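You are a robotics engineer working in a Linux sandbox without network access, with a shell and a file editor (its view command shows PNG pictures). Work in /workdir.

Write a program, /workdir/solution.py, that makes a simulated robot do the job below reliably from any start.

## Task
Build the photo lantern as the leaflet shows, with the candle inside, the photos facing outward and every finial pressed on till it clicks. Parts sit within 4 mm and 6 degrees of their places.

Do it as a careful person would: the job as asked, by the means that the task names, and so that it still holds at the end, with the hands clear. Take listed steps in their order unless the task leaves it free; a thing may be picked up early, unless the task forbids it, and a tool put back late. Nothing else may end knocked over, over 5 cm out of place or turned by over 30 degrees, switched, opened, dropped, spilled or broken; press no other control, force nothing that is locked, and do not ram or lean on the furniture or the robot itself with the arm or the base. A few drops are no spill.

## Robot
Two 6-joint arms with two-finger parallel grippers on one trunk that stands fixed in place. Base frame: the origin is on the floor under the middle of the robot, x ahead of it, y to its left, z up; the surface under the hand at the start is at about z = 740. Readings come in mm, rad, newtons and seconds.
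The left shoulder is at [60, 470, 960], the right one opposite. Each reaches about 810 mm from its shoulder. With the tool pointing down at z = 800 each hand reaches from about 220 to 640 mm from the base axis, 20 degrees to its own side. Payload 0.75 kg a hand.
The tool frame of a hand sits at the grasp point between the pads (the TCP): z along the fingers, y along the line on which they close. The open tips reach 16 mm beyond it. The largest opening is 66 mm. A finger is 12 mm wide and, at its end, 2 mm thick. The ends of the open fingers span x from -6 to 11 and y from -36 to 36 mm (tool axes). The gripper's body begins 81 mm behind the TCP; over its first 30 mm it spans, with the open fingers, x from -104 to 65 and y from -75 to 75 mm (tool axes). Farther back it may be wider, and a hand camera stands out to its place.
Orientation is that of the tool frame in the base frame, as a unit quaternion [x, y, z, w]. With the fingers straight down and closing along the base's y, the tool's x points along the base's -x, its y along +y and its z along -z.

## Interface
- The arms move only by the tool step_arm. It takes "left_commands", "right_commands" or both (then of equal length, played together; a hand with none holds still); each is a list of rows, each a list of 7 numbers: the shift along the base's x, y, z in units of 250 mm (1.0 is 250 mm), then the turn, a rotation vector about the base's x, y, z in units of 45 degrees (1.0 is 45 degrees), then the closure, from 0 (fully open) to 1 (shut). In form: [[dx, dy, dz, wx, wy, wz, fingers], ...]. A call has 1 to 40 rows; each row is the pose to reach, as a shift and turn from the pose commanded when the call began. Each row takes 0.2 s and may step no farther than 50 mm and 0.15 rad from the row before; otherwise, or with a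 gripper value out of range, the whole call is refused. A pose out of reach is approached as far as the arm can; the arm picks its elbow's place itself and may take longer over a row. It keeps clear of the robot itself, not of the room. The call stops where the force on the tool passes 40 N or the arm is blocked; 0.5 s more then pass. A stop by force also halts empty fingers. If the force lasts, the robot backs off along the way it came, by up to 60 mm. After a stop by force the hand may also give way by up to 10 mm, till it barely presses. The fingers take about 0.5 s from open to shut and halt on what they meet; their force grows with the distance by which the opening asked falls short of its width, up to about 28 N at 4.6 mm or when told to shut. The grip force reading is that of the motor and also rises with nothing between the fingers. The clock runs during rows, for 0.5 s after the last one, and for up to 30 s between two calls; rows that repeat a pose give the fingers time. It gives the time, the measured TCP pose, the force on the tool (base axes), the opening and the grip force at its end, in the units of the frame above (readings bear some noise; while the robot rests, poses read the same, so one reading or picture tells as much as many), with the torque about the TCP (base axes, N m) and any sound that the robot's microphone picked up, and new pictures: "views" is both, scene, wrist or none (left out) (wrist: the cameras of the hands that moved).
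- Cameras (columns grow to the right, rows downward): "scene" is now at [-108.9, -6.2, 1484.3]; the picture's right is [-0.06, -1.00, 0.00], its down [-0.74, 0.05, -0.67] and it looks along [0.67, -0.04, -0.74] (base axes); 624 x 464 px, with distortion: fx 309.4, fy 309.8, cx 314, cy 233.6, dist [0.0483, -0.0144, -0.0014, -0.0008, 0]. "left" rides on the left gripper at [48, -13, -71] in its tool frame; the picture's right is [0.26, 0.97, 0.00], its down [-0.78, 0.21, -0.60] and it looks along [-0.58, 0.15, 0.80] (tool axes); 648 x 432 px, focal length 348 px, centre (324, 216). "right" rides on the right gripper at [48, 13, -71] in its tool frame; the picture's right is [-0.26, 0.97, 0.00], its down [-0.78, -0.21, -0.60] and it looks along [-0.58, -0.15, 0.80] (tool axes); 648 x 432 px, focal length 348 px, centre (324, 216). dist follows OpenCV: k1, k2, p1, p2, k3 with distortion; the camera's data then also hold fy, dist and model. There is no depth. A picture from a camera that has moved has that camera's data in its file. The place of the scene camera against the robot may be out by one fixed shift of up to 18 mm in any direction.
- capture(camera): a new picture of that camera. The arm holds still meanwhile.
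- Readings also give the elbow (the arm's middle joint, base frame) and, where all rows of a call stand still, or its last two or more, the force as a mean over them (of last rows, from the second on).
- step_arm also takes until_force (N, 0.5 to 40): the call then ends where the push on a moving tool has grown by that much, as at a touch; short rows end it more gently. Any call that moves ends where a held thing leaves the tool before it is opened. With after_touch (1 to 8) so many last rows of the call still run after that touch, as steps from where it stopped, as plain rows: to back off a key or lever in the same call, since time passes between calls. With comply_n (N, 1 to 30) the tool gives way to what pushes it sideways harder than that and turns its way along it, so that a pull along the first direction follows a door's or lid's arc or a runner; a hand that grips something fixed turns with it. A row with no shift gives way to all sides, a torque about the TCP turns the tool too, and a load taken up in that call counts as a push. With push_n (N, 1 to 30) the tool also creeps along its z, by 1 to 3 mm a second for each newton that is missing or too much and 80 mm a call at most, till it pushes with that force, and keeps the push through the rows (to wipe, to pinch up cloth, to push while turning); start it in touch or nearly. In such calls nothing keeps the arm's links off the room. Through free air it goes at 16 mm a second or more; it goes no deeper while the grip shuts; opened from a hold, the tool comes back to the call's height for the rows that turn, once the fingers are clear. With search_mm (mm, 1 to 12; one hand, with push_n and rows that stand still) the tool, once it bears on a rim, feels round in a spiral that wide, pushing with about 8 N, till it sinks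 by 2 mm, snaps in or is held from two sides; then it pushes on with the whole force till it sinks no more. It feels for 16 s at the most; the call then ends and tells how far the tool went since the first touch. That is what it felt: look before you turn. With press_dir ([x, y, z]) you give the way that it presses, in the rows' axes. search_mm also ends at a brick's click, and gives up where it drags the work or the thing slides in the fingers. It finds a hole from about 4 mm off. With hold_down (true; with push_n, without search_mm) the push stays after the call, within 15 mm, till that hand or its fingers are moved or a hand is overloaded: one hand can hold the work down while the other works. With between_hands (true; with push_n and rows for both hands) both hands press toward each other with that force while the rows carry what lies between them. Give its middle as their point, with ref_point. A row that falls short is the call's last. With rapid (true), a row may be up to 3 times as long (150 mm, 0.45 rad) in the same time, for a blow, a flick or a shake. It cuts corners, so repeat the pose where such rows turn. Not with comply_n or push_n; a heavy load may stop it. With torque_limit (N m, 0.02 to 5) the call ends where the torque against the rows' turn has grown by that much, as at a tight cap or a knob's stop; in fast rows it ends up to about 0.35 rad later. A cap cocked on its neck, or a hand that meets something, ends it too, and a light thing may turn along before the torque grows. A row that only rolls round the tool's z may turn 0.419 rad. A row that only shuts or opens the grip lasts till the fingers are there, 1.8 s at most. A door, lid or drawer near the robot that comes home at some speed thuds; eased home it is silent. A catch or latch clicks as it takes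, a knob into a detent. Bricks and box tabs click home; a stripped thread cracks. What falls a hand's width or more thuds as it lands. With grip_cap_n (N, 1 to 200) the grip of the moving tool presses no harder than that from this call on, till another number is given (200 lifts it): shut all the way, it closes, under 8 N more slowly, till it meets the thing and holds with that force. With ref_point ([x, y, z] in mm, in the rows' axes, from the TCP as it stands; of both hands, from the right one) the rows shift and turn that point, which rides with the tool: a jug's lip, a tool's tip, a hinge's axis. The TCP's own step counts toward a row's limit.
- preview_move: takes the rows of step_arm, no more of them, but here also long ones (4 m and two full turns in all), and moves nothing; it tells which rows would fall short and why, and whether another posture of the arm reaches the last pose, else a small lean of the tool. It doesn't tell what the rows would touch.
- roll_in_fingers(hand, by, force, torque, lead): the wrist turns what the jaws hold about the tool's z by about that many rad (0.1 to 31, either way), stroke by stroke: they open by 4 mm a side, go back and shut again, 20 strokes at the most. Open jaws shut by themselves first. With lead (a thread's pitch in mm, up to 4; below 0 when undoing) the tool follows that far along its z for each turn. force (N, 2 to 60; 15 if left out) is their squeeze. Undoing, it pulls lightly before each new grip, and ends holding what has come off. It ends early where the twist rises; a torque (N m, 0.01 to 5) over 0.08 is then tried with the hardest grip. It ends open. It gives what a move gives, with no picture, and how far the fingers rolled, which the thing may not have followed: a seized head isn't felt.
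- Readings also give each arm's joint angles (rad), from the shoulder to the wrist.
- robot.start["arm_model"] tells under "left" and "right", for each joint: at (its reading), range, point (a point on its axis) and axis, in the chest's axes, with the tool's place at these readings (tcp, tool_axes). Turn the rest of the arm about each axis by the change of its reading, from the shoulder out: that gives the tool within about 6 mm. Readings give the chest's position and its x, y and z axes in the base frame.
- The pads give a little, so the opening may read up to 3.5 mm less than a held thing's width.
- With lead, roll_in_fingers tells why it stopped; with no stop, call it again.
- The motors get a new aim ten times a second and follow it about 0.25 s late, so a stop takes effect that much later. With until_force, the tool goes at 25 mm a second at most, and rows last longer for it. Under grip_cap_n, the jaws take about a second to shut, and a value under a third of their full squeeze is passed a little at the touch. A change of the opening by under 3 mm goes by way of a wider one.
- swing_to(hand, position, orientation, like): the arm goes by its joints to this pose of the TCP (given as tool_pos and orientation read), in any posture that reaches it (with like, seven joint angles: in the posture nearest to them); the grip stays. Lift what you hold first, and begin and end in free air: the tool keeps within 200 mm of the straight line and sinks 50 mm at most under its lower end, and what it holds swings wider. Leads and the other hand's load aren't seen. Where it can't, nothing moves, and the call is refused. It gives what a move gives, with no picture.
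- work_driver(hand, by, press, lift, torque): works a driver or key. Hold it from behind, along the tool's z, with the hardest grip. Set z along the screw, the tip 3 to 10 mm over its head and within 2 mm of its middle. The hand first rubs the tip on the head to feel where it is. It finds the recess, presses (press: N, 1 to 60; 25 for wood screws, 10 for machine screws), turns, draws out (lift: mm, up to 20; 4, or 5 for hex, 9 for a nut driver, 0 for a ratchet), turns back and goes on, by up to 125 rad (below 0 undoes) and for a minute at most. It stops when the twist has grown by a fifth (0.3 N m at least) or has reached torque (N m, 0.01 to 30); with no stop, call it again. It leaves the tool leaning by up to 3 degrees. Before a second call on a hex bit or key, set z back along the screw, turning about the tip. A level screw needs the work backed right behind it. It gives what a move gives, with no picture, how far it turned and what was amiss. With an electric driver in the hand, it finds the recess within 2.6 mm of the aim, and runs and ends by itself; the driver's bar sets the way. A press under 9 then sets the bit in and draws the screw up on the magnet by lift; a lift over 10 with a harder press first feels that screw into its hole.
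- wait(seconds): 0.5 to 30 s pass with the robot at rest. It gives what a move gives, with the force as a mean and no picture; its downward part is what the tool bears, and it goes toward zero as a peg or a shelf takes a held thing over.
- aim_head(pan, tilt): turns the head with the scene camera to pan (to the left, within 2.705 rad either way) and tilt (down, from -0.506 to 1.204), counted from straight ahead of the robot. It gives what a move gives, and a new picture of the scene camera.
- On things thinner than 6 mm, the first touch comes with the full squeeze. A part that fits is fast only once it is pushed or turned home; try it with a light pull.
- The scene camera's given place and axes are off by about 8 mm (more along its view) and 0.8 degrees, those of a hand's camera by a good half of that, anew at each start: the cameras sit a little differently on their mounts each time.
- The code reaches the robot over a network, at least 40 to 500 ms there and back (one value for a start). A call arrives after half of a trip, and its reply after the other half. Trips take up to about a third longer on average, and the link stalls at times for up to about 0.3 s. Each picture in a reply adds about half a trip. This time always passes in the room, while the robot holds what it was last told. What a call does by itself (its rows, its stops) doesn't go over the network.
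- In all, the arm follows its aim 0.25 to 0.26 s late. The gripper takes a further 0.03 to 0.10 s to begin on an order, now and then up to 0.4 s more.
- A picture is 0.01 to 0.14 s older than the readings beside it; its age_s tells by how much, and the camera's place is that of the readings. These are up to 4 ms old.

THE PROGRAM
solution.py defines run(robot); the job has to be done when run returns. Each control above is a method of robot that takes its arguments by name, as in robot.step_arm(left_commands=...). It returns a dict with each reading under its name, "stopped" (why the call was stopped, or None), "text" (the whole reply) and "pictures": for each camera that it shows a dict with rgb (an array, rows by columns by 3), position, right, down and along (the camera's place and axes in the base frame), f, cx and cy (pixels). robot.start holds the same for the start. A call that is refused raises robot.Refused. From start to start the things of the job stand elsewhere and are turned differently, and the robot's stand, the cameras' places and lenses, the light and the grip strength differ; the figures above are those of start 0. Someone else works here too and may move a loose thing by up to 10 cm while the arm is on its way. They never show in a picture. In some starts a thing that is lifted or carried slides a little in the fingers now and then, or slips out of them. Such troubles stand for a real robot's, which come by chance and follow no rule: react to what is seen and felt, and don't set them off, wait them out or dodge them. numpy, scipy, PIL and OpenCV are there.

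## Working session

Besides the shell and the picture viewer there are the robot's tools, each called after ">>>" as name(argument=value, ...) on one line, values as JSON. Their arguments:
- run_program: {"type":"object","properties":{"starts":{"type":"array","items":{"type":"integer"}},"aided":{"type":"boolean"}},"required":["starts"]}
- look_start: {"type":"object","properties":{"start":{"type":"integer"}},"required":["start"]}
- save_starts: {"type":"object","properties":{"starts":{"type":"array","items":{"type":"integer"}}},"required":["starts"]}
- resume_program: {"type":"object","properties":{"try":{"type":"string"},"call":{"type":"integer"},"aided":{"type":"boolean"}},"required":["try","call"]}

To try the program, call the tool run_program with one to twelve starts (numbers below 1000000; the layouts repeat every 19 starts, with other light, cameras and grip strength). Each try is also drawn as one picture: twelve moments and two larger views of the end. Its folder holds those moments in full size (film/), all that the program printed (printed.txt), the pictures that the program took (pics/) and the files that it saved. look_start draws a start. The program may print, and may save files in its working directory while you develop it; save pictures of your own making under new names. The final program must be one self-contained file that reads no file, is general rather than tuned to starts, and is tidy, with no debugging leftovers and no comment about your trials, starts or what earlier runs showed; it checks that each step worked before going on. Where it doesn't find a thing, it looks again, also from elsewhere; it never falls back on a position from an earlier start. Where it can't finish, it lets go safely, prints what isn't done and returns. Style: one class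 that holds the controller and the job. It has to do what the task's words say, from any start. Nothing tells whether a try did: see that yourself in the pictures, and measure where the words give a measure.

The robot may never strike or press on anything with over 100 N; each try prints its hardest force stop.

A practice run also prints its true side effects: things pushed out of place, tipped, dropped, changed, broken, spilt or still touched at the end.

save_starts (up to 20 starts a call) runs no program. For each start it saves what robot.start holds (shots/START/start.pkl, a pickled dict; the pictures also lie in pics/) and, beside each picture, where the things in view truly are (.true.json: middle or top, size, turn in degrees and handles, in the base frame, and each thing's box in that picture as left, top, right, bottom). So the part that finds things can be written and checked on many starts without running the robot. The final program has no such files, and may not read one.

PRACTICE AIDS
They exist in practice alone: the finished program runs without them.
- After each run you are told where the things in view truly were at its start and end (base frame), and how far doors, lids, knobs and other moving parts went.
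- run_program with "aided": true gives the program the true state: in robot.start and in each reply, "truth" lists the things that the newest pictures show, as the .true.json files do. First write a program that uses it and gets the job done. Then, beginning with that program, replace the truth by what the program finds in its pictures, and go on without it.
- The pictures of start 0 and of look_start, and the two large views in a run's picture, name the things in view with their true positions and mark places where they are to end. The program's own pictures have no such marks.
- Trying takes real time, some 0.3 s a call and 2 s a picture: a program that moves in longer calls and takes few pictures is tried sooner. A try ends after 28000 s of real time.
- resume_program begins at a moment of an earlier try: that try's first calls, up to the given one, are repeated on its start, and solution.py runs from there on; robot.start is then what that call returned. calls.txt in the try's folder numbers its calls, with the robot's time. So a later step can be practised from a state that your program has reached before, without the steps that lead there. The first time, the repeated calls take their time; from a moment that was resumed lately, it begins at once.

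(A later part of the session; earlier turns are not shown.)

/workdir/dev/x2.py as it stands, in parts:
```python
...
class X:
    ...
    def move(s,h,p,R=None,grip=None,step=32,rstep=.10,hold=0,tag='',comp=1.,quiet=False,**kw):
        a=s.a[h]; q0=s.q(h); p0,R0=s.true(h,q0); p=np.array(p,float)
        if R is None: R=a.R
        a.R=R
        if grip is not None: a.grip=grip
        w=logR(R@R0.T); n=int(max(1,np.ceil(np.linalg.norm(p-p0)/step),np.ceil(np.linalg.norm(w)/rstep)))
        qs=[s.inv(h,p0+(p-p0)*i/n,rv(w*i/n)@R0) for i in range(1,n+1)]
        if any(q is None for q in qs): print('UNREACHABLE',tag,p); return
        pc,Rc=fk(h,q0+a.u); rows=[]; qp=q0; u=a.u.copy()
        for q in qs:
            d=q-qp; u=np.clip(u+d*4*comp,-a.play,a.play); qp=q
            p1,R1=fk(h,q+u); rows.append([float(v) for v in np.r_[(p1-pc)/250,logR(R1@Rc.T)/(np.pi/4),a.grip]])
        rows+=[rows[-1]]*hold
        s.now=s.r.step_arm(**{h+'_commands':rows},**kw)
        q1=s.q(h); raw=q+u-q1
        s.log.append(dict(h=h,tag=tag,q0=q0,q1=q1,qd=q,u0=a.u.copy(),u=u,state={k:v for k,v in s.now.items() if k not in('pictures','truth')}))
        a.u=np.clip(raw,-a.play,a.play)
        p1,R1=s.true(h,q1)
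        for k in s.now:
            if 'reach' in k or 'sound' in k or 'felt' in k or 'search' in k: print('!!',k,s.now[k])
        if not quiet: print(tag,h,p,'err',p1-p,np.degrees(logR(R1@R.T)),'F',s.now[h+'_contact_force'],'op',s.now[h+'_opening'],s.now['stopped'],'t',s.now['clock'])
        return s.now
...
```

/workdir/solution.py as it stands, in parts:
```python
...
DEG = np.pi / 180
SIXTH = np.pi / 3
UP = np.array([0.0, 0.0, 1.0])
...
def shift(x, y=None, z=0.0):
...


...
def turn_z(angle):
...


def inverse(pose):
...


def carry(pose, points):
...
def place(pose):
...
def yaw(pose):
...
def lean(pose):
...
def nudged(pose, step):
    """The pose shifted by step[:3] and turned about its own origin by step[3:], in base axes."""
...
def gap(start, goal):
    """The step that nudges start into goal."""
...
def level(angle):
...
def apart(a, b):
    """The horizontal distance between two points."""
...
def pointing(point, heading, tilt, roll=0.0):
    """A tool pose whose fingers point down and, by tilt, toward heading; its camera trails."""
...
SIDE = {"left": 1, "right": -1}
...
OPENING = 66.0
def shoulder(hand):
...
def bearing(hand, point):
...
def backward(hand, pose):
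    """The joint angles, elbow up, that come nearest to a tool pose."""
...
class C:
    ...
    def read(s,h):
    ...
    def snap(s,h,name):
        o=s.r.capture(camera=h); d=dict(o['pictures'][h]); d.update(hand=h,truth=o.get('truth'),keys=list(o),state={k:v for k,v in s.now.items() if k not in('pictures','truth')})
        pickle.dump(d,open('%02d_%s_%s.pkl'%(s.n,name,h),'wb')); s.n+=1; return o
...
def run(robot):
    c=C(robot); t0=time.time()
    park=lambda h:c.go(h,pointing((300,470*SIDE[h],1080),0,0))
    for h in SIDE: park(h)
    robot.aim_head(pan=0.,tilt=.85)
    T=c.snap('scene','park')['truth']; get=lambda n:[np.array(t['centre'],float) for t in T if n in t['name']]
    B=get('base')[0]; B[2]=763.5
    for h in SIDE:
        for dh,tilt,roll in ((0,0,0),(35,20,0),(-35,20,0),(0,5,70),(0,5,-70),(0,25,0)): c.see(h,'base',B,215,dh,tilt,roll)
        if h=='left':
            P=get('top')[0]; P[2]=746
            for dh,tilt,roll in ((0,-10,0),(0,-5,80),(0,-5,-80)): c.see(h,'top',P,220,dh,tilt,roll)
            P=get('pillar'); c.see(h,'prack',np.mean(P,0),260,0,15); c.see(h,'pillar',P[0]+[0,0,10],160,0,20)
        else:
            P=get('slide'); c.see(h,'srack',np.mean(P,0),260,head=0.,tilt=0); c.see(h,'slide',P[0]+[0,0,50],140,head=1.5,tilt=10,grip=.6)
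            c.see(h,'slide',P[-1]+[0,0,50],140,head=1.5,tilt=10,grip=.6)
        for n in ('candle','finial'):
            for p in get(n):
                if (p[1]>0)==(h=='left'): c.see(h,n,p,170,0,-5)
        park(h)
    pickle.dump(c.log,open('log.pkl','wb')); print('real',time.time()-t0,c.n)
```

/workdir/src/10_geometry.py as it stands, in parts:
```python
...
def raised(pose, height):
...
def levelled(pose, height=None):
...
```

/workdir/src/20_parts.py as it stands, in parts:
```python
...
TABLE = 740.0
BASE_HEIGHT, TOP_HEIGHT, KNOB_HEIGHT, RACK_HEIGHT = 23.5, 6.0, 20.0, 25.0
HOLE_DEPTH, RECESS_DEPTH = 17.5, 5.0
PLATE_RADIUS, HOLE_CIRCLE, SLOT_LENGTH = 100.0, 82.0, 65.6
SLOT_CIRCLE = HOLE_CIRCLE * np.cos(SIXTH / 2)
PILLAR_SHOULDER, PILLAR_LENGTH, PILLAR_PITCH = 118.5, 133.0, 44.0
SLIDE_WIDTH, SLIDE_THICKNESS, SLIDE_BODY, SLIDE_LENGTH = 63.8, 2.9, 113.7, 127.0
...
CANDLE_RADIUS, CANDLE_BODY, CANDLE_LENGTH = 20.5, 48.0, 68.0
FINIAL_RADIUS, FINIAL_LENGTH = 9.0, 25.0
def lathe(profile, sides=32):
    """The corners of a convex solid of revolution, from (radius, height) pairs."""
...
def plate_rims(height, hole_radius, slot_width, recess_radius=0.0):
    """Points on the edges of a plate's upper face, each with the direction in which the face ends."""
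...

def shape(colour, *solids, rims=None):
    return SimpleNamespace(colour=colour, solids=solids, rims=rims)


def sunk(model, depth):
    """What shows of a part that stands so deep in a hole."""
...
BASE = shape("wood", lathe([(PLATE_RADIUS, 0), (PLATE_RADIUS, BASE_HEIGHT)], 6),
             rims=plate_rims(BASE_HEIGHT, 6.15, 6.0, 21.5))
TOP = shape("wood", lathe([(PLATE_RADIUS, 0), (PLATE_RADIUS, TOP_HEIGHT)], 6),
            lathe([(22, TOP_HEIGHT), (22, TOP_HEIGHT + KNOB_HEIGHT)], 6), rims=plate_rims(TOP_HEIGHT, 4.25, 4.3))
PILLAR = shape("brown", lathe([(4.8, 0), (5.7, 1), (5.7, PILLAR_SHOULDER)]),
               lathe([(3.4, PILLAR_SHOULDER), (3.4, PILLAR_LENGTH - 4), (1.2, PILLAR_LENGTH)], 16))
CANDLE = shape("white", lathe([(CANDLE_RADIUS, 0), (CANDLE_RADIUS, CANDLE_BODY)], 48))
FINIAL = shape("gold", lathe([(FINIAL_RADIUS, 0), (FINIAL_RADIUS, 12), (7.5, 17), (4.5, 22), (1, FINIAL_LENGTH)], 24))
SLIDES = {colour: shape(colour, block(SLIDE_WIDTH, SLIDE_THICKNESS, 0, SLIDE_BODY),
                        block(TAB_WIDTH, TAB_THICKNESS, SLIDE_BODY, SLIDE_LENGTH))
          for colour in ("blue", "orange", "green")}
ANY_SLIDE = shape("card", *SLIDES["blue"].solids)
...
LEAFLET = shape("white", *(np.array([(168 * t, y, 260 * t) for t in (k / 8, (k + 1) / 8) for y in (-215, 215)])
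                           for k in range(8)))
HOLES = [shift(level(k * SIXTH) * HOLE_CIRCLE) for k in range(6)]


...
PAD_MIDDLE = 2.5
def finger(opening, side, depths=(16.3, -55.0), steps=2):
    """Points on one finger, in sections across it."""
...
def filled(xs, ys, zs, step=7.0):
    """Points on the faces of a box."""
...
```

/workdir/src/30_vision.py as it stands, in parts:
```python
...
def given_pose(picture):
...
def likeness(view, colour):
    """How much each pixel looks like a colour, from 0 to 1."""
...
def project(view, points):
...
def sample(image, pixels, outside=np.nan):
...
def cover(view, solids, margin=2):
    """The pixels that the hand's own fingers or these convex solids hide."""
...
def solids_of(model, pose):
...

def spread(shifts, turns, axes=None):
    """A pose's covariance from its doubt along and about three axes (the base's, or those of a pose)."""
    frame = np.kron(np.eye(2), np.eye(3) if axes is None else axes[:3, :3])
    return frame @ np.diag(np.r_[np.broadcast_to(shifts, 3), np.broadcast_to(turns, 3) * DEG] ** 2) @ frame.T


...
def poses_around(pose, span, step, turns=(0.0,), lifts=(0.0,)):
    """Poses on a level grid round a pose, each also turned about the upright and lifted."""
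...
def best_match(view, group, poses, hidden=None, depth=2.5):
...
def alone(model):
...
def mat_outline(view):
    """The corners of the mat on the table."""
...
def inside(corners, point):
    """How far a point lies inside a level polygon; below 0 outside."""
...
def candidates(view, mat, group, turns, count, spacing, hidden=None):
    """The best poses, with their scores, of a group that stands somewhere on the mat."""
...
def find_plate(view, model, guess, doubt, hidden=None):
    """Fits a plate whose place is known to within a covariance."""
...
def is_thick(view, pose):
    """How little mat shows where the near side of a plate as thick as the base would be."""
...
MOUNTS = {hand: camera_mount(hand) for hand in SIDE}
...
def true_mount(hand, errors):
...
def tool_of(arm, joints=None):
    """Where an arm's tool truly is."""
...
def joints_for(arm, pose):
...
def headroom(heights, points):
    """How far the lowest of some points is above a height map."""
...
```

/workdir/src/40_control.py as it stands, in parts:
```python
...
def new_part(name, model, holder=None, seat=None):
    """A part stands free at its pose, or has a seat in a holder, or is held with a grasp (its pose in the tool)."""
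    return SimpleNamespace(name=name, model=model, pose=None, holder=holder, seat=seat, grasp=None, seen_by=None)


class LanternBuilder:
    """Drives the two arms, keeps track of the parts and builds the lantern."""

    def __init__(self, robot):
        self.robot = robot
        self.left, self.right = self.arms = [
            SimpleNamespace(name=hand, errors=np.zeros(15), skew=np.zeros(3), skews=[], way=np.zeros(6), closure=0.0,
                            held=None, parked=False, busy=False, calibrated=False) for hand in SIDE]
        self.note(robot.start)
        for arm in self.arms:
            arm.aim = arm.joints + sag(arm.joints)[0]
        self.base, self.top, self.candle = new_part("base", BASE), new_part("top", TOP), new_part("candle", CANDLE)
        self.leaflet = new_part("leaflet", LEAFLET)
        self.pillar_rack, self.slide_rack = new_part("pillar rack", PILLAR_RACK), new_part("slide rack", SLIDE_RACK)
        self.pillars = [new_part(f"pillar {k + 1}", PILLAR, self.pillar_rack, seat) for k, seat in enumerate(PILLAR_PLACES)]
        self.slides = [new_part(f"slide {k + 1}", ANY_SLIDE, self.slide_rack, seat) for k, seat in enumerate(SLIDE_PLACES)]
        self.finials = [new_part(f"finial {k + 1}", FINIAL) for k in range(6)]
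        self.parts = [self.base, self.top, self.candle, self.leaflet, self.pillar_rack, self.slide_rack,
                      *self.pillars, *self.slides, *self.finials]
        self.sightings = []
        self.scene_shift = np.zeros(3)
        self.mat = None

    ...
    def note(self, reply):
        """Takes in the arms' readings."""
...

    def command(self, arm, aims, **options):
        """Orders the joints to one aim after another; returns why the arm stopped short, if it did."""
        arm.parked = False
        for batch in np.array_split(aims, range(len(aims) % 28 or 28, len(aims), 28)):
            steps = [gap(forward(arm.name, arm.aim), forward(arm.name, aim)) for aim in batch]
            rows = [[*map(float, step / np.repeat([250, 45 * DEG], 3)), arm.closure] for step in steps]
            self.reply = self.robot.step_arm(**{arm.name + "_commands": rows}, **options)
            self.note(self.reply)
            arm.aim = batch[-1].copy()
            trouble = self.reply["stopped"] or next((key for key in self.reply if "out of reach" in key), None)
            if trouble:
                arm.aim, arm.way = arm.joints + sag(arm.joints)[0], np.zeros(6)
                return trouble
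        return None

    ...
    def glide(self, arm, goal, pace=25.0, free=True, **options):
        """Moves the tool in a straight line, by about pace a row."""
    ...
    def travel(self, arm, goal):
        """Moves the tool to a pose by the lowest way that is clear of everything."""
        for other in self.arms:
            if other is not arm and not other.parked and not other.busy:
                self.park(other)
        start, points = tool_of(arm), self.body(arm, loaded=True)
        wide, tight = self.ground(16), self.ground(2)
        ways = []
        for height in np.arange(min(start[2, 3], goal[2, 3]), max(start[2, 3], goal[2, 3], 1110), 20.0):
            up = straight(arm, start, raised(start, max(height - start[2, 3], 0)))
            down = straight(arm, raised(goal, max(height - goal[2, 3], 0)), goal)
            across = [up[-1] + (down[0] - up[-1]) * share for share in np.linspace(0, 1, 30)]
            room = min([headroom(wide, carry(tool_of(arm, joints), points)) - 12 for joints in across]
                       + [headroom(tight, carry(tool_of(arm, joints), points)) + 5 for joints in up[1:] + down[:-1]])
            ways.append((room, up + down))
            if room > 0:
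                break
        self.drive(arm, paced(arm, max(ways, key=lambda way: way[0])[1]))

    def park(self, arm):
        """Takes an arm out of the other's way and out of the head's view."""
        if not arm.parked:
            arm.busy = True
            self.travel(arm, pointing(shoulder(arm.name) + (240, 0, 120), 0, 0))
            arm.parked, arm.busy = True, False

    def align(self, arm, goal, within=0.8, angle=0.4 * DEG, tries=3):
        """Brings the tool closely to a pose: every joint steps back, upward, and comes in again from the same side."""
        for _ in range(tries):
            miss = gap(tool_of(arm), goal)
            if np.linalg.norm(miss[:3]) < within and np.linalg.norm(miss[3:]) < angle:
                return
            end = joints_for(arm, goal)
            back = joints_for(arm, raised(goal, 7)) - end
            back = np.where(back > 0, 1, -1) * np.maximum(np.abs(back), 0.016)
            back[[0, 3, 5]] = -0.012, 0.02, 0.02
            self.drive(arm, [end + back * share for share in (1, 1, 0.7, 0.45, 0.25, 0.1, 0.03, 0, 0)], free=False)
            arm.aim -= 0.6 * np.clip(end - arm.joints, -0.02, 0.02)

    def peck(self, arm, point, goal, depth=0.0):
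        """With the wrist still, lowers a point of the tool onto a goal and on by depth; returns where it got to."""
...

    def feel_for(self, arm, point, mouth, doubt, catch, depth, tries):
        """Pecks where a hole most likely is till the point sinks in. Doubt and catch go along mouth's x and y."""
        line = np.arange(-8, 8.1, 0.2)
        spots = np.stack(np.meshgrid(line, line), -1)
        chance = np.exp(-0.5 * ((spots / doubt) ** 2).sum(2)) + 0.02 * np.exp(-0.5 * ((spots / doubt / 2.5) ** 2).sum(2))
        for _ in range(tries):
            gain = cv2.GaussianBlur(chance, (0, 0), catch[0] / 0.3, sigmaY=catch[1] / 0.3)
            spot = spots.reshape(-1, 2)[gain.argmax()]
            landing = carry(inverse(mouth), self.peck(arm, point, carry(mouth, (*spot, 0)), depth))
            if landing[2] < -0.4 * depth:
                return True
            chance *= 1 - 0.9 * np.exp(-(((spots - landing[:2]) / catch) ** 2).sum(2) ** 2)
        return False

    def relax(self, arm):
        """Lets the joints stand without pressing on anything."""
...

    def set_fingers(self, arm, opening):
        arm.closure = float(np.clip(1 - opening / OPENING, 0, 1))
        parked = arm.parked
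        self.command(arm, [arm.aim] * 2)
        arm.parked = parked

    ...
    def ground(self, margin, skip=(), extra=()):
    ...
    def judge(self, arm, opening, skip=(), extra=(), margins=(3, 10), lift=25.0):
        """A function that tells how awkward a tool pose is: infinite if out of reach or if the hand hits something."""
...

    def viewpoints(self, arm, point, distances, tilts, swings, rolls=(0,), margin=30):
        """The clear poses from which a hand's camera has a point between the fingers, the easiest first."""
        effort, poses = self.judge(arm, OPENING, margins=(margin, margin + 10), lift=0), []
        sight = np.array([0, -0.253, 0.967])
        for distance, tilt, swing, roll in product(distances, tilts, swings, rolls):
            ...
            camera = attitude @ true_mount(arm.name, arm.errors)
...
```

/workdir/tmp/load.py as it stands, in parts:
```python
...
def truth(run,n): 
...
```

```bash
cd /workdir && python3 - <<'E'
s=open('src/40_control.py').read()
s=s.replace("""        for other in self.arms:
            if other is not arm and not other.parked and not other.busy:
                self.park(other)
""","")
s=s.replace("""            arm.busy = True
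""","").replace("arm.parked, arm.busy = True, False","arm.parked = True").replace(" busy=False,","")
s=s.replace('''    def align(self''','''    def make_way(self, arm):
        self.park(self.right if arm is self.left else self.left)

    def align(self''')
s=s.replace('''        self.note(robot.start)
        for arm in self.arms:
''','''        self.note(robot.start)
        for arm in self.arms:
            self.note_picture(arm, robot.start["pictures"][arm.name])
''')
s=s.replace('''    def command(self''','''    def note_picture(self, arm, picture):
        """Takes in a hand camera's place, which is finer than the tool's reading and shows how far that is off."""
        tool = given_pose(picture) @ inverse(MOUNTS[arm.name])
        arm.skews.append(place(tool) - place(arm.reading))
        arm.skew, arm.joints = np.median(arm.skews, 0), backward(arm.name, tool)

    def command(self''')
s=s[:s.index('    def viewpoints(')]+'''    def viewpoints(self, arm, part, distances, tilts, swings, rolls=(0,), margin=24):
        """The clear poses from which a hand's camera has a part between the fingers, the easiest first."""
        effort, others = self.judge(arm, OPENING, margins=(margin, margin + 10), lift=0), self.ground(6, self.family(part))
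        point = carry(part.pose, (0, 0, part.model.solids[0][:, 2].max() * (1.0 if part.model.rims is not None else 0.5)))
        point[2] += 25 * (part in (self.pillar_rack, self.slide_rack))
        sight, poses = np.array([0, -0.253, 0.967]), []
        for distance, tilt, swing, roll in product(distances, tilts, swings, rolls):
            attitude = pointing((0, 0, 0), bearing(arm.name, point) + swing * DEG, tilt * DEG, roll * DEG)
            camera = attitude @ true_mount(arm.name, arm.errors)
            pose = shift(point - carry(camera, sight * distance)) @ attitude
            cost = effort(pose) + (distance - distances[0]) / 60 + abs(tilt - tilts[0]) / 25
            if cost < np.inf and effort(raised(pose, -15)) < np.inf:
                ray = carry(pose @ true_mount(arm.name, arm.errors), np.outer(np.arange(0, distance, 5), sight))
                poses.append((cost + 4 * (headroom(others, ray) < 0), pose))
        return [pose for _, pose in sorted(poses, key=lambda entry: entry[0])]

    def easiest(self, effort, part, pose, grasp):
        """The least effort with which a part can be held at a pose, however turned, and the tool's pose for it."""
        return min(((effort(tool), tool) for tool in tool_poses(part, pose, grasp)), key=lambda entry: entry[0])

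    def plan(self, arms, part, grip, goal=None, extra=(), lift=25.0):
        """The arm, the grasp and the tool pose with which a part is best taken, and brought to a goal; or None."""
        plans = []
        for arm in arms:
            effort = self.judge(arm, grip.opening, self.family(part), extra)
            at_goal = self.judge(arm, grip.opening, [part], extra, lift=lift)
            for tilt in grip.tilts:
                grasp = grasp_of(grip, tilt)
                cost, tool = self.easiest(effort, part, self.expected(part), grasp)
                if cost < np.inf and goal is not None:
                    cost += self.easiest(at_goal, part, goal, grasp)[0]
                plans.append(SimpleNamespace(cost=cost + abs(tilt - grip.tilts[0]) / 12, arm=arm, grasp=grasp, tool=tool, grip=grip))
        best = min(plans, key=lambda plan: plan.cost)
        return best if best.cost < np.inf else None
'''
s=s.replace("effort = self.judge(arm, grip.opening, self.family(part), extra)","effort = self.judge(arm, grip.opening, [part], extra)")
s=s.replace('''class LanternBuilder:''','''def new_grip(width, opening, height, reach, tilts, spin=0.0):
    """A way to hold a part: the pads lie at a height on it, reach beyond the TCP, and the tool leans by one of tilts."""
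    return SimpleNamespace(width=width, opening=opening, height=height, reach=reach, tilts=tilts, spin=spin)


PILLAR_GRIP = new_grip(12, 27, 86, 4, (10, 6, 14, 18, 22, 27, 33, 40))
CANDLE_GRIP = new_grip(41, 57, CANDLE_BODY - 9, 9, (5, 0, 10, 15, 22, 30, 38, 45))
KNOB_GRIP = new_grip(38, 56, TOP_HEIGHT + 11, 9, (0, 5, 10, 15))
SLIDE_GRIP = new_grip(8, 22, SLIDE_LENGTH - 5, 10, (20, 15, 25, 30, 35, 40, 45), np.pi)
FINIAL_GRIP = new_grip(18, 30, 10, 11, (20, 10, 0, 28, 35, 42))


def grasp_of(grip, tilt):
    """The pose of a held part in the tool frame."""
    return inverse(pointing(grip.height * UP, grip.spin, tilt * DEG) @ shift(-PAD_MIDDLE, 0, -grip.reach))


def tool_poses(part, pose, grasp):
    """The tool's poses that hold a part at a pose, one for each way in which the part looks the same."""
    count = 6 if part.model is TOP else 24 if part.model in (PILLAR, CANDLE, FINIAL) else 1
    return [pose @ turn_z(2 * np.pi * k / count) @ inverse(grasp) for k in range(count)]


def nearest(poses, pose):
    return min(poses, key=lambda other: np.linalg.norm(gap(pose, other)[3:]))


class LanternBuilder:''')
s=s.replace("count = 6 if part.model is TOP else 24 if part.model in (PILLAR, CANDLE, FINIAL) else 1","count = part.model.symmetry")
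open('src/40_control.py','w').write(s)

s=open('src/20_parts.py').read()
s=s.replace('''def shape(colour, *solids, rims=None):
    return SimpleNamespace(colour=colour, solids=solids, rims=rims)''','''def shape(colour, *solids, rims=None, symmetry=1):
    return SimpleNamespace(colour=colour, solids=solids, rims=rims, symmetry=symmetry)''')
s=s.replace("rims=plate_rims(BASE_HEIGHT, 6.15, 6.0, 21.5))","rims=plate_rims(BASE_HEIGHT, 6.15, 6.0, 21.5), symmetry=6)")
s=s.replace(", rims=plate_rims(TOP_HEIGHT, 4.25, 4.3))",",\n            rims=plate_rims(TOP_HEIGHT, 4.25, 4.3), symmetry=6)")
s=s.replace("(1.2, PILLAR_LENGTH)], 16))","(1.2, PILLAR_LENGTH)], 16), symmetry=24)").replace("CANDLE_BODY)], 48))","CANDLE_BODY)], 48), symmetry=24)").replace("(1, FINIAL_LENGTH)], 24))","(1, FINIAL_LENGTH)], 24),\n               symmetry=24)")
s=s.replace("HOLES = [shift(level(k * SIXTH) * HOLE_CIRCLE) for k in range(6)]\n","""PILLAR_SEATS = [shift(level(k * SIXTH) * HOLE_CIRCLE + (BASE_HEIGHT - HOLE_DEPTH) * UP) for k in range(6)]
CANDLE_SEAT = shift(0, 0, BASE_HEIGHT - RECESS_DEPTH)
TOP_SEAT = shift(0, 0, BASE_HEIGHT - HOLE_DEPTH + PILLAR_SHOULDER)
FINIAL_SEATS = [TOP_SEAT @ shift(level(k * SIXTH) * HOLE_CIRCLE + TOP_HEIGHT * UP) for k in range(6)]
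SLIDE_SEATS = [TOP_SEAT @ turn_z((k + 2) * SIXTH) @ shift(0, -SLOT_CIRCLE, TOP_HEIGHT - SLIDE_BODY) for k in range(6)]
SLIDE_ORDER = ("blue", "orange", "green") * 2
""")
open('src/20_parts.py','w').write(s)

s=open('src/30_vision.py').read()
s=s.replace('''def spread(shifts, turns, axes=None):
    """A pose's covariance from its doubt along and about three axes (the base's, or those of a pose)."""
    frame = np.kron(np.eye(2), np.eye(3) if axes is None else axes[:3, :3])
''','''def spread(shifts, turns, axes=None, lever=(0, 0, 0)):
    """A pose's covariance from its doubt along and about three axes that meet a lever's length before its origin."""
    frame = np.kron(np.eye(2), np.eye(3) if axes is None else axes[:3, :3])
    frame[:3, 3:] = np.cross(frame[3:, 3:].T, lever).T
''')
open('src/30_vision.py','w').write(s)
E
cat > src/50_looking.py <<'E'

    # ------------------------------------------------------------ keeping track of the parts

    def family(self, part):
        return [part] + [other for other in self.parts if other.holder is part]

    def expected(self, part):
        """Where a part should be: upright on the table, or in its seat."""
        return levelled(part.pose, TABLE) if part.holder is None else self.expected(part.holder) @ part.seat

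    def settle(self, part, pose, seen_by=None):
        """Notes where a part is; what sits in it goes along, and so does the lantern under its top."""
        if part is self.top and part.holder:
            self.settle(self.base, pose @ inverse(TOP_SEAT))
        part.pose, part.seen_by = pose, seen_by
        for other in self.family(part)[1:]:
            other.pose = pose @ other.seat

    def visible(self, part):
        """A part's model without what is sunk into its holder."""
        return sunk(part.model, RACK_HEIGHT - 6) if part.holder and part.seat[2, 3] < 10 else part.model

    def group(self, part):
        """The models by which a part is known, with their poses in its frame."""
        if part in (self.pillar_rack, self.slide_rack):
            return [(part.model, np.eye(4))] * 3 + [(self.visible(other), other.seat) for other in self.family(part)[1:]]
        return alone(self.visible(part))

    def blind(self, view, part):
        """The pixels in which other things may stand before a part."""
        plate, eye = part.model.rims is not None, place(view.pose)
        floor = part.pose[2, 3] + (part.model.rims[0, 0, 2] + 1 if plate else 3)
        reach = apart(eye, place(part.pose)) + (PLATE_RADIUS if plate else 0)
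        others = [other for other in self.parts
                  if other.pose is not None and other is not part and other is not part.holder and (plate or other.holder is not part)]
        return cover(view, [np.maximum(corners, (-np.inf, -np.inf, floor)) for other in others
                            for corners in solids_of(other.model, other.pose)
                            if corners[:, 2].max() > floor and apart(eye, corners.mean(0)) < reach])

    def snap(self, arm):
        """A view from a hand's camera."""
        picture = self.robot.capture(camera=arm.name)["pictures"][arm.name]
        self.note_picture(arm, picture)
        tool = tool_of(arm)
        view = make_view(picture, tool @ true_mount(arm.name, arm.errors))
        view.hidden = cover(view, [carry(tool, finger(arm.opening, side)) for side in (1, -1)], 2 if arm.calibrated else 15)
        view.hand = arm.name
        return view

    def find(self, view, part, span):
        """Looks for a part within a span of where it should be, notes its pose and tells whether it was there."""
        guess, hidden, model = self.expected(part), self.blind(view, part), self.visible(part)
        if model.rims is not None:
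            found = find_plate(view, model, guess, spread([span / 3, span / 3, 1.2], [0.25, 0.25, min(span / 5, 9)]), hidden)
        else:
            group, rack = self.group(part), part in (self.pillar_rack, self.slide_rack)
            for step in (6.0, 2.0)[span < 12:]:
                turns = np.arange(-3, 4) * step / 3 * DEG if rack else (0.0,)
                guess = best_match(view, group, poses_around(guess, span, step, turns), hidden, step + 1)[0]
                span = 6
            if rack:
                hidden = cover(view, [corners for other, seat in group[3:] for corners in solids_of(other, guess @ seat)], 4) | hidden
            leans = (2.0, 0.3, 1.0) if part in self.slides else (0.6, 0.6, 0.01) if part in self.pillars else (0.1, 0.1, 2.0 if rack else 0.01)
            found = fit(view, model, guess, spread([3, 3, 1], leans, guess), hidden)
        there = found.share > 0.5 and found.count >= (60 if model.rims is not None else 12)
        if there:
            self.settle(part, found.pose, view.hand)
        return there

    def see_held(self, arm, view):
        """Measures how a part lies between the pads, where it can only slide and swivel."""
        part, tool = arm.held, tool_of(arm)
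        pads = carry(tool, (PAD_MIDDLE, 0, part.grip.reach))
        guess = tool @ part.grasp
        doubt = spread([2, 0.5, 2], [0.6, 2, 0.6], tool, place(guess) - pads)
        found = fit(view, part.model, guess, doubt) if part.model.rims is None else find_plate(view, part.model, guess, doubt)
        if found.share > 0.5:
            part.pose, part.grasp = found.pose, inverse(tool) @ found.pose
        return found.share > 0.5

    def survey(self):
        """Finds with the head's camera where the things stand that aren't known or have been moved."""
        for arm in self.arms:
            self.park(arm)
        if self.mat is None:
            self.robot.aim_head(pan=0.0, tilt=0.85)
        picture = self.robot.capture(camera="scene")["pictures"]["scene"]
        view = make_view(picture, shift(self.scene_shift) @ given_pose(picture))
        self.mat = mat_outline(view)

        def update(part, found, least):
            if found and found[0][1] > least and (part.pose is None or apart(place(part.pose), place(found[0][0])) > 25):
                self.settle(part, found[0][0])

        update(self.leaflet, candidates(view, self.mat, alone(LEAFLET), np.arange(-25, 26, 5) * DEG, 1, 60), 0.15)
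        for rack in (self.pillar_rack, self.slide_rack):
            if len(self.family(rack)) > 1:
                update(rack, candidates(view, self.mat, self.group(rack), np.arange(-135, -44, 6) * DEG, 1, 60), 0.18)
        turns = np.arange(0, 60, 10) * DEG
        if self.top.holder:
            update(self.base, candidates(view, self.mat, [(TOP, TOP_SEAT)], turns, 1, 150), 0.3)
        else:
            plates = [entry for entry in candidates(view, self.mat, alone(BASE), turns, 2, 150) if entry[1] > 0.25]
            plates.sort(key=lambda entry: -is_thick(view, entry[0]))
            update(self.base, plates[:1], 0.25)
            update(self.top, [best_match(view, alone(TOP), poses_around(pose, 30, 3), None, 1.2) for pose, _ in plates[1:]], 0.25)
        loose = [part for part in (self.candle, *self.finials) if part.holder is None and part.grasp is None]
        if self.candle in loose:
            update(self.candle, candidates(view, self.mat, alone(CANDLE), (0.0,), 1, 40, cover(view, self.solids(loose), 0)), 0.35)
        flame = [] if self.candle.pose is None else [carry(self.candle.pose, lathe([(12, 40), (12, CANDLE_LENGTH + 4)]))]
        hidden = cover(view, self.solids([part for part in loose if part is not self.candle]) + flame, 0)
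        self.note_finials([pose for pose, score in candidates(view, self.mat, alone(FINIAL), (0.0,), 6, 25, hidden) if score > 0.3])
        for slide in self.slides:
            if slide.model is ANY_SLIDE and slide.pose is not None:
                spots = project(view, carry(slide.pose, filled((-20, 20), (0, 0), (102, 122), 4)))
                slide.model = SLIDES[max(SLIDES, key=lambda colour: sample(likeness(view, colour), spots, 0).mean())]

    def note_finials(self, poses):
        """Gives each finial seen anew to one whose place isn't known, or else to the nearest one that wasn't seen."""
        spare = [part for part in self.finials if part.holder is None and part.grasp is None]
        new = []
        for pose in poses:
            same = [part for part in self.finials if part.pose is not None and apart(place(part.pose), place(pose)) < 22]
            spare = [part for part in spare if part not in same[:1]]
            new += [] if same else [pose]
        for pose in new[:len(spare)]:
            part = min(spare, key=lambda part: 120 if part.pose is None else apart(place(part.pose), place(pose)))
            spare.remove(part)
            self.settle(part, pose)

    def locate(self, arm, part):
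        """Finds a part with a hand's camera, from elsewhere if need be."""
        self.make_way(arm)
        near = 170 if part in (self.candle, *self.finials) else 215 if part.model.rims is not None else 250
        poses = self.viewpoints(arm, part, (near, near + 40, near + 80), (5, -8, 15, 25, 35), (0, 25, -25, 50, -50))
        if not arm.held:
            self.set_fingers(arm, OPENING)
        for _ in range(2):
            if not poses:
                break
            self.travel(arm, poses[0])
            view = self.snap(arm)
            if self.find(view, part, 36) or self.find(view, part, 110):
                return
            poses = [pose for pose in poses if np.linalg.norm(gap(pose, poses[0])[3:]) > 20 * DEG]
        raise RuntimeError(f"the {part.name} is not where it was")

    def learn_arm(self, arm, plate, count):
        """Looks at a plate from several postures, to learn how the arm and its camera truly stand."""
        poses = self.viewpoints(arm, plate, (215, 255), (5, -10, 18, 30), (0, 35, -35, 60, -60), (0, 70, -70), 30)
        if len(poses) < 2 * count:
            return
        self.make_way(arm)
        self.set_fingers(arm, OPENING)
        options, taken = [joints_for(arm, pose) for pose in poses], [s.joints for s in self.sightings if s.hand == arm.name]
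        for _ in range(count):
            novelty = [min([np.linalg.norm((joints - other) * (1, 1, 0.5, 1.5, 1.5, 0.7)) for other in taken] + [2])
                       - 0.5 * rank / len(options) - 0.4 * abs(joints[3]) for rank, joints in enumerate(options)]
            self.travel(arm, tool_of(arm, options.pop(int(np.argmax(novelty)))))
            taken.append(arm.joints)
            self.sight(arm, plate)
        arm.calibrated = sum(s.hand == arm.name for s in self.sightings) >= 4

    def sight(self, arm, plate):
        """Adds a plate's pose in one picture to what is known about an arm's errors."""
        view, own = self.snap(arm), sum(s.hand == arm.name for s in self.sightings)
        guess = self.expected(plate)
        doubt = spread([28, 28, 20], [6, 6, 9]) if own == 0 or not plate.seen_by else spread([14, 14, 10], [3, 3, 4])
        found = find_plate(view, plate.model, guess, doubt, self.blind(view, plate))
        if found.share < 0.55 or found.count < 150:
            return
        if own > 2 and apart(place(found.pose), place(guess)) > 12:
            plate.spot += 1
        self.sightings.append(SimpleNamespace(hand=arm.name, joints=arm.joints, plate=inverse(view.pose) @ found.pose,
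                                              doubt=found.doubt, spot=(plate.name, plate.spot), height=TABLE))
        errors = calibrate(self.sightings, {other.name: other.errors for other in self.arms})[0]
        for other in self.arms:
            other.errors = errors[other.name]
        self.settle(plate, levelled(tool_of(arm) @ true_mount(arm.name, arm.errors) @ self.sightings[-1].plate, TABLE), arm.name)
E
sed -i 's/grasp=None, seen_by=None)/grasp=None, grip=None,\n                           seen_by=None, spot=0)/' src/40_control.py
cat > src/60_job.py <<'E'

    # ------------------------------------------------------------ handling

    def pick(self, part, plan, lift):
        """Looks at a part from just above, grips it and lifts it along its own axis."""
        arm, grip = plan.arm, plan.grip
        self.make_way(arm)
        self.set_fingers(arm, grip.opening)
        self.travel(arm, raised(plan.tool, 40))
        if not self.find(self.snap(arm), part, 10):
            raise RuntimeError(f"the {part.name} is not where it was")
        goal = nearest(tool_poses(part, part.pose, plan.grasp), plan.tool)
        self.glide(arm, goal, 14)
        self.align(arm, goal, 1.8, 1.2 * DEG, 2)
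        self.relax(arm)
        self.set_fingers(arm, 0)
        tool = tool_of(arm)
        if not -4.5 < arm.opening - grip.width < 2.5:
            self.set_fingers(arm, grip.opening)
            self.glide(arm, raised(tool, 50))
            raise RuntimeError(f"the fingers missed the {part.name}")
        part.grasp = nudged(plan.grasp, gap(plan.grasp, inverse(tool) @ goal @ plan.grasp) * (1, 0, 1, 0, 1, 0))
        arm.held, part.grip, part.holder = part, grip, None
        self.glide(arm, shift(part.pose[:3, 2] * lift) @ tool, 10)

    def holding_at(self, arm, pose):
        """The tool pose, nearest to the present one, that puts the held part at a pose."""
        return nearest(tool_poses(arm.held, pose, arm.held.grasp), tool_of(arm))

    def bring(self, arm, goal, height):
        """Carries the held part to a height above its goal."""
        cost, tool = self.easiest(self.judge(arm, arm.held.grip.opening, margins=(1, 10), lift=height), arm.held, goal, arm.held.grasp)
        if cost == np.inf:
            raise RuntimeError(f"the {arm.held.name} can't be brought to its place")
        self.travel(arm, raised(tool, height))

    def push_home(self, arm, goal, beyond):
        """Moves the held part straight down to its goal and a little beyond; returns by how much it stays too high."""
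        self.glide(arm, raised(tool_of(arm), goal[2, 3] - arm.held.pose[2, 3] - beyond), 4, free=False)
        return arm.held.pose[2, 3] - goal[2, 3]

    def let_go(self, arm, seat=None, lift=50):
        """Opens the fingers on a part that stands on the table or in its seat in the lantern, and lifts them off."""
        part = arm.held
        self.relax(arm)
        arm.held, part.grasp = None, None
        part.holder, part.seat = None if seat is None else self.base, seat
        part.pose = self.expected(part)
        self.set_fingers(arm, part.grip.opening - 3)
        self.glide(arm, raised(tool_of(arm), lift), 14)

    def ready(self, part, grip, goal, arms=None, extra=(), lift=25.0):
        """Plans how to take a part, once the arm that is to do it has seen it."""
        for _ in range(3):
            plan = self.plan(arms or [arm for arm in self.arms if arm.calibrated], part, grip, goal, extra, lift)
            target = part.holder or part
            if plan and target.seen_by == plan.arm.name:
                return plan
            arm = plan.arm if plan else min(arms or self.arms, key=lambda arm: apart(shoulder(arm.name), place(part.pose)))
            if not plan and target.seen_by:
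                break
            self.locate(arm, target)
        return None

    def put_aside(self, part, grip, keep_out):
        """Moves a small part to a free spot near an arm, outside some solids."""
        plan = self.ready(part, grip, None)
        if plan is None:
            raise RuntimeError(f"the {part.name} is out of reach")
        arm = plan.arm
        solids = [cv2.convexHull(corners[:, :2].astype(np.float32))[:, 0] for corners in self.solids([part]) + keep_out]
        spots = [np.array([x, y, TABLE]) for x in np.arange(260, 640, 15.0) for y in np.arange(-620, 621, 15.0)]
        costs = [(2 * max(0, 75 + max(inside(corners, spot) for corners in solids)) + 4 * max(0, 35 - inside(self.mat, spot))
                  + abs(apart(shoulder(arm.name), spot) - 420) / 4 + apart(spot, place(part.pose)) / 20, *spot) for spot in spots]
        for _, *spot in sorted(costs)[:200:8]:
            plan = self.plan([arm], part, grip, shift(spot), keep_out[:1])
            if plan:
                self.pick(part, plan, 30)
                self.bring(arm, shift(spot), 15)
                self.push_home(arm, shift(spot), 2)
                return self.let_go(arm)
        raise RuntimeError(f"there is no room for the {part.name}")

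    # ------------------------------------------------------------ the steps

    def get_bearings(self):
        """Finds the parts, and learns the arms' errors on the two plates."""
        self.survey()
        missing = [part.name for part in self.parts if part.pose is None and part not in self.finials]
        if missing:
            raise RuntimeError("not found: " + ", ".join(missing))
        plates = (self.top, self.base)
        rough = [place(plate.pose) for plate in plates]
        self.learn_arm(self.left, self.top, 5)
        for arm in self.arms:
            self.learn_arm(arm, self.base, 6)
        offsets = [(place(plate.pose) - spot) * (1, 1, 0) for plate, spot in zip(plates, rough) if plate.seen_by]
        if not offsets:
            raise RuntimeError("the hands' cameras found neither plate")
        self.scene_shift += np.mean(offsets, 0)
        self.mat += np.mean(offsets, 0)
        for part in self.parts:
            if part.pose is not None and not part.seen_by and not part.holder:
                self.settle(part, shift(np.mean(offsets, 0)) @ part.pose)

    def work_spot(self):
        """The spot that the base can be slid to where both arms work best on it."""
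        start = place(self.base.pose)
        small = [part for part in (self.candle, *self.finials) if part.pose is not None]
        large = [cv2.convexHull(corners[:, :2].astype(np.float32))[:, 0]
                 for corners in self.solids([self.base, *small, *self.pillars, *self.slides])]

        def room(spot):
            return -max(inside(corners, spot) for corners in large)

        def cost(spot):
            left, right = (apart(shoulder(hand), spot) for hand in SIDE)
            tightest = min(room(start + (spot - start) * share) for share in np.linspace(0.1, 1, 10))
            return (2 * max(0, left - 555) + max(0, right - 570) + 0.05 * (left + right) + 0.6 * max(0, 160 - room(spot))
                    + 20 * max(0, 118 - room(spot)) + 20 * max(0, min(118, room(start)) - tightest)
                    + 20 * max(0, 100 - inside(self.mat, spot)) + 0.03 * apart(start, spot)
                    + 8 * sum(apart(place(part.pose), spot) < 160 for part in small))
        return min((np.array([x, y, TABLE]) for x in np.arange(340, 540, 8.0) for y in np.arange(-100, 220, 8.0)), key=cost)

    def bring_base(self):
        """Slides the base to where both arms reach it, once the small parts are out of its way."""
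        spot = self.work_spot()
        lantern = lathe([(PLATE_RADIUS + 10, 0), (PLATE_RADIUS + 10, 165)]) + spot
        swept = np.concatenate([lathe([(PLATE_RADIUS + 8, 1)]) + end for end in (spot, place(self.base.pose))])
        way = cv2.convexHull(swept[:, :2].astype(np.float32))[:, 0]
        for part, grip in [(self.candle, CANDLE_GRIP)] + [(finial, FINIAL_GRIP) for finial in self.finials]:
            if part.pose is not None and (inside(way, place(part.pose)) > -grip.width / 2 - 8 or (
                    apart(place(part.pose), spot) < 200 and not self.plan(self.arms, part, grip, None, [lantern]))):
                self.put_aside(part, grip, [lantern, swept])
        for _ in range(3):
            if apart(place(self.base.pose), spot) < 10:
                break
            self.slide_base(spot)
        for arm in self.arms:
            self.learn_arm(arm, self.base, 4 if arm.calibrated else 7)
            if not arm.calibrated:
                raise RuntimeError(f"the {arm.name} hand's camera did not find the base")

    def slide_base(self, spot):
        """Drags the base by the fingertips, set into its recess."""
        opening, plans = 22, []
        for arm, tilt, swing in product(self.arms, (0, 8, 16, 24, 32), (0, 20, -20, 40, -40)):
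            if arm.calibrated:
                effort = self.judge(arm, opening, [self.base])
                attitude = pointing(place(CANDLE_SEAT), bearing(arm.name, spot) + swing * DEG, tilt * DEG) @ shift(-3, 0, -17.5)
                ends = [effort(shift(end) @ attitude) for end in np.linspace(place(self.expected(self.base)), spot, 6)]
                plans.append((max(ends) + tilt / 10, arm, attitude))
        cost, arm, attitude = min(plans, key=lambda plan: plan[0])
        if cost == np.inf:
            raise RuntimeError("the base is out of reach")
        self.make_way(arm)
        self.set_fingers(arm, opening)
        self.travel(arm, raised(shift(place(self.base.pose)) @ attitude, 60))
        if not self.find(self.snap(arm), self.base, 15):
            raise RuntimeError("the base is not where it was")
        start = place(self.base.pose)
        self.glide(arm, raised(shift(start) @ attitude, 12), 20)
        self.glide(arm, raised(shift(start) @ attitude, -2), 4, free=False)
        slack = 6 * (spot - start) / np.linalg.norm(spot - start)
        self.glide(arm, shift(*(spot + slack)[:2], start[2] - 2) @ attitude, 10, free=False)
        self.glide(arm, shift(*spot[:2], start[2] + 1) @ attitude, 10, free=False)
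        self.glide(arm, raised(tool_of(arm), 60), 14)
        self.base.spot += 1
        self.settle(self.base, shift(spot) @ turn_z(yaw(self.base.pose)))
        self.locate(arm, self.base)

    def sink_in(self, arm, plate, seat, depth, doubt, catch, angle):
        """Sets the held part upright over its seat and feels for the way in, which begins depth above the seat."""
        part = arm.held
        for attempt in range(5):
            view = self.snap(arm)
            if not self.see_held(arm, view):
                raise RuntimeError(f"the {part.name} is not seen in the fingers")
            if not self.find(view, plate, 6) and not self.find(view, plate, 30):
                raise RuntimeError(f"the {plate.name} is not where it was")
            hover = self.holding_at(arm, raised(levelled(self.base.pose) @ seat, depth + 8))
            miss = gap(tool_of(arm), hover)
            if np.linalg.norm(miss[:3]) > 8 or np.linalg.norm(miss[3:]) > 2 * angle or (attempt == 0 and np.linalg.norm(miss[3:]) > angle):
                self.glide(arm, hover, 14)
                self.align(arm, hover, 3, angle)
                continue
            mouth = shift(carry(self.base.pose @ seat, depth * UP)) @ turn_z(yaw(tool_of(arm)))
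            self.peck(arm, place(part.grasp), place(mouth) + 3 * UP)
            if self.feel_for(arm, place(part.grasp), mouth, doubt, catch, min(depth + 2, 8), 5):
                return
            self.glide(arm, hover, 14)
        raise RuntimeError(f"the {part.name} did not go in")

    def set_pillar(self):
        """Sets the nearest pillar of the rack into the farthest free hole."""
        arm = self.left
        seats = [seat for seat in PILLAR_SEATS if not any(part.seat is seat for part in self.pillars)]
        seats.sort(key=lambda seat: -apart(shoulder(arm.name), place(self.base.pose @ seat)))
        pillars = sorted(self.family(self.pillar_rack)[1:], key=lambda part: apart(shoulder(arm.name), place(part.pose)))
        for pillar, seat in product(pillars, seats):
            plan = self.ready(pillar, PILLAR_GRIP, self.expected(self.base) @ seat, [arm], lift=45)
            if plan:
                break
        else:
            raise RuntimeError("no pillar can be reached")
        self.pick(pillar, plan, 35)
        self.bring(arm, self.expected(self.base) @ seat, HOLE_DEPTH + 20)
        self.sink_in(arm, self.base, seat, HOLE_DEPTH, (0.8, 0.5), (1.0, 1.0), 0.5 * DEG)
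        if self.push_home(arm, self.base.pose @ seat, 4) > 3:
            raise RuntimeError(f"the {pillar.name} did not go all the way in")
        self.let_go(arm, seat, 70)

    def set_candle(self):
        """Sets the candle into the recess, from a spot near an arm if it stands too far for an upright hand."""
        upright = SimpleNamespace(**{**vars(CANDLE_GRIP), "tilts": CANDLE_GRIP.tilts[:5]})
        plan = self.ready(self.candle, upright, self.expected(self.base) @ CANDLE_SEAT)
        if plan is None:
            self.put_aside(self.candle, CANDLE_GRIP, [lathe([(PLATE_RADIUS + 10, 0), (PLATE_RADIUS + 10, 165)]) + place(self.base.pose)])
            plan = self.ready(self.candle, upright, self.expected(self.base) @ CANDLE_SEAT)
        if plan is None:
            raise RuntimeError("the candle can't be brought to the recess")
        arm = plan.arm
        self.pick(self.candle, plan, 30)
        self.bring(arm, self.expected(self.base) @ CANDLE_SEAT, RECESS_DEPTH + 25)
        self.sink_in(arm, self.base, CANDLE_SEAT, RECESS_DEPTH, (0.8, 0.5), (1.0, 1.0), 1.0 * DEG)
        if self.push_home(arm, self.base.pose @ CANDLE_SEAT, 3) > 2.5:
            raise RuntimeError("the candle did not go all the way in")
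        self.let_go(arm, CANDLE_SEAT, 100)

    def set_top(self):
        """Lowers the top onto the six pins."""
        arm = self.left
        self.locate(arm, self.base)
        plan = self.ready(self.top, KNOB_GRIP, self.expected(self.base) @ TOP_SEAT, [arm], lift=40)
        if plan is None:
            raise RuntimeError("the top can't be brought to the pillars")
        self.pick(self.top, plan, 30)
        pin = PILLAR_LENGTH - PILLAR_SHOULDER
        self.bring(arm, self.expected(self.base) @ TOP_SEAT, pin + 15)
        self.see_held(arm, self.snap(arm))
        hover = self.holding_at(arm, raised(levelled(self.base.pose) @ TOP_SEAT, pin + 6))
        self.glide(arm, hover, 14)
        self.align(arm, hover, 2, 0.4 * DEG, 4)
        mouth = raised(levelled(self.base.pose) @ TOP_SEAT, pin - 1)
        self.peck(arm, place(self.top.grasp), place(mouth) + 3 * UP)
        if not self.feel_for(arm, place(self.top.grasp), mouth, (1.5, 1.5), (1.8, 1.8), 9, 6):
            raise RuntimeError("the top did not go onto the pins")
        if self.push_home(arm, self.base.pose @ TOP_SEAT, 4) > 3:
            raise RuntimeError("the top did not go all the way down")
        self.let_go(arm, TOP_SEAT)
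E
cat > src/90_main.py <<'E'

    def build(self):
        self.get_bearings()
        for arm, rack in ((self.right, self.slide_rack), (self.left, self.pillar_rack)):
            if arm.calibrated:
                self.locate(arm, rack)
        self.bring_base()
        for _ in self.pillars:
            self.set_pillar()
        self.set_candle()
        self.set_top()
        for arm in self.arms:
            self.park(arm)


def run(robot):
    LanternBuilder(robot).build()
E
cat > dev/trace.py <<'E'


# ---- development hooks
import pickle, time, traceback, os
np.set_printoptions(linewidth=200, suppress=True, precision=1)
_D = SimpleNamespace(n=0, pics=0, calls=0, view=None, im=None, b=None, t0=time.time(), f=open('trace.txt', 'w'), truth={}, note='')
def _log(*a, show=False):
    print('[%d/%d]' % (_D.calls, _D.pics), *a, file=_D.f, flush=True)
    if show: print('[%d/%d]' % (_D.calls, _D.pics), *a)
def _g(x): return x * np.r_[1, 1, 1, [1 / DEG] * 3]
def _flush():
    if _D.im is not None:
        im = _D.im if _D.im.shape[0] != 432 else _D.im[::-1, ::-1].copy()
        cv2.putText(im, '%d %s' % (_D.n, _D.note), (4, 16), 0, .5, (0, 255, 255), 1); cv2.imwrite('v%03d.jpg' % _D.n, im, [1, 88]); _D.im = None
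_mv = make_view
def make_view(p, pose=None):
    _flush(); v = _mv(p, pose); _D.n = _D.pics; _D.view = v; _D.im = np.clip(v.rgb[..., ::-1], 0, 255).astype(np.uint8).copy(); _D.note = ''; return v
_fit = fit
def fit(view, model, guess, doubt, *a, **k):
    r = _fit(view, model, guess, doubt, *a, **k); _D.last = r
    if view is _D.view and _D.im is not None and hasattr(r, 'pixels'):
        for u, ok in zip(r.pixels, r.agree): cv2.circle(_D.im, (int(round(u[0])), int(round(u[1]))), 0 if ok else 1, (0, 255, 0) if ok else (0, 0, 255), -1)
        _D.note += ' %s %.2f' % (model.colour, r.share)
    _log('   fit', model.colour, 'share %.2f n %d' % (r.share, r.count), _g(gap(guess, r.pose)), 'at', place(r.pose))
    return r
_cal = calibrate
def calibrate(s, e):
    r = _cal(s, e); _log('   cal max res %.1f' % np.abs(r[1]).max()); return r
class _R:
    def __init__(s, r): s.r = r; s.start = r.start; s.Refused = r.Refused
    def __getattr__(s, name):
        def f(**k):
            _D.calls += 1; o = getattr(s.r, name)(**k)
            if name in ('capture', 'aim_head'):
                _D.pics += 1
                if _D.b is not None: pickle.dump({k: v for k, v in vars(_D.b).items() if k not in ('robot', 'reply')}, open('s%03d.pkl' % _D.pics, 'wb')) if SAVE else 0
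            for t in o.get('truth') or []: _D.truth.setdefault(_D.pics, []).append(t)
            odd = {k: v for k, v in o.items() if k not in s.start and k not in ('taken', 'truth') and 'joints allow' not in k}
            if o['stopped'] or odd: _log('!!', name, o['stopped'], odd, show=True)
            return o
        return f
SAVE = False
def _wrap(name, show=False, after=None):
    f = getattr(LanternBuilder, name)
    def g(self, *a, **k):
        d = lambda x: getattr(x, 'name', None) or (place(x) if getattr(x, 'shape', 0) == (4, 4) else x if isinstance(x, (int, float)) or getattr(x, 'shape', 0) == (3,) else '.')
        if not after: _log(name, *map(d, a), show=show)
        r = f(self, *a, **k)
        if after: _log(name, *map(d, a), '->', *after(self, r, *a), show=show)
        return r
    setattr(LanternBuilder, name, g)
_miss = lambda s, r, arm, goal, *a: (_g(gap(tool_of(arm), goal)), 'F', np.array(s.reply[arm.name + '_contact_force']))
for _n in ('glide', 'travel', 'align'): _wrap(_n, after=_miss)
_wrap('peck', after=lambda s, r, arm, p, goal, *a: (r - goal, 'F', np.array(s.reply[arm.name + '_contact_force'])))
_wrap('set_fingers', after=lambda s, r, arm, *a: (arm.opening,))
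for _n in ('push_home', 'feel_for', 'find', 'see_held', 'work_spot'): _wrap(_n, after=lambda s, r, *a: (r,))
_wrap('plan', after=lambda s, r, *a: (r and (r.arm.name, round(r.cost, 2), 'tilt %.0f' % ((np.pi - lean(r.tool)) / DEG), joints_for(r.arm, r.tool)),))
_wrap('survey', after=lambda s, r: ([(p.name, p.model.colour, None if p.pose is None else place(p.pose)[:2].round().tolist()) for p in s.parts if p not in s.pillars],))
for _n in [n for n in vars(LanternBuilder) if n.startswith(('set_', 'put_', 'slide_', 'bring_', 'turn_', 'learn', 'locate', 'pick', 'let_go', 'recover', 'check')) and n != 'set_fingers']: _wrap(_n)
def run(robot):
    b = _D.b = LanternBuilder(_R(robot))
    try: b.build()
    except Exception:
        _log(traceback.format_exc(limit=-3), show=True)
    _flush(); pickle.dump(_D.truth, open('truth.pkl', 'wb'))
    _log('end real %.0f s, clock %s' % (time.time() - _D.t0, b.reply['clock']), show=True)
E
cat > mk.sh <<'E'
#!/bin/bash
cd /workdir; cat src/*.py > solution.py; for f in "$@"; do cat dev/$f.py >> solution.py; done; python3 -m py_compile solution.py && wc -l solution.py
E
chmod +x mk.sh; ./mk.sh trace; python3 -m pyflakes solution.py 2>&1 | head
```

```text
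1423 solution.py
python3.13: No module named pyflakes
```

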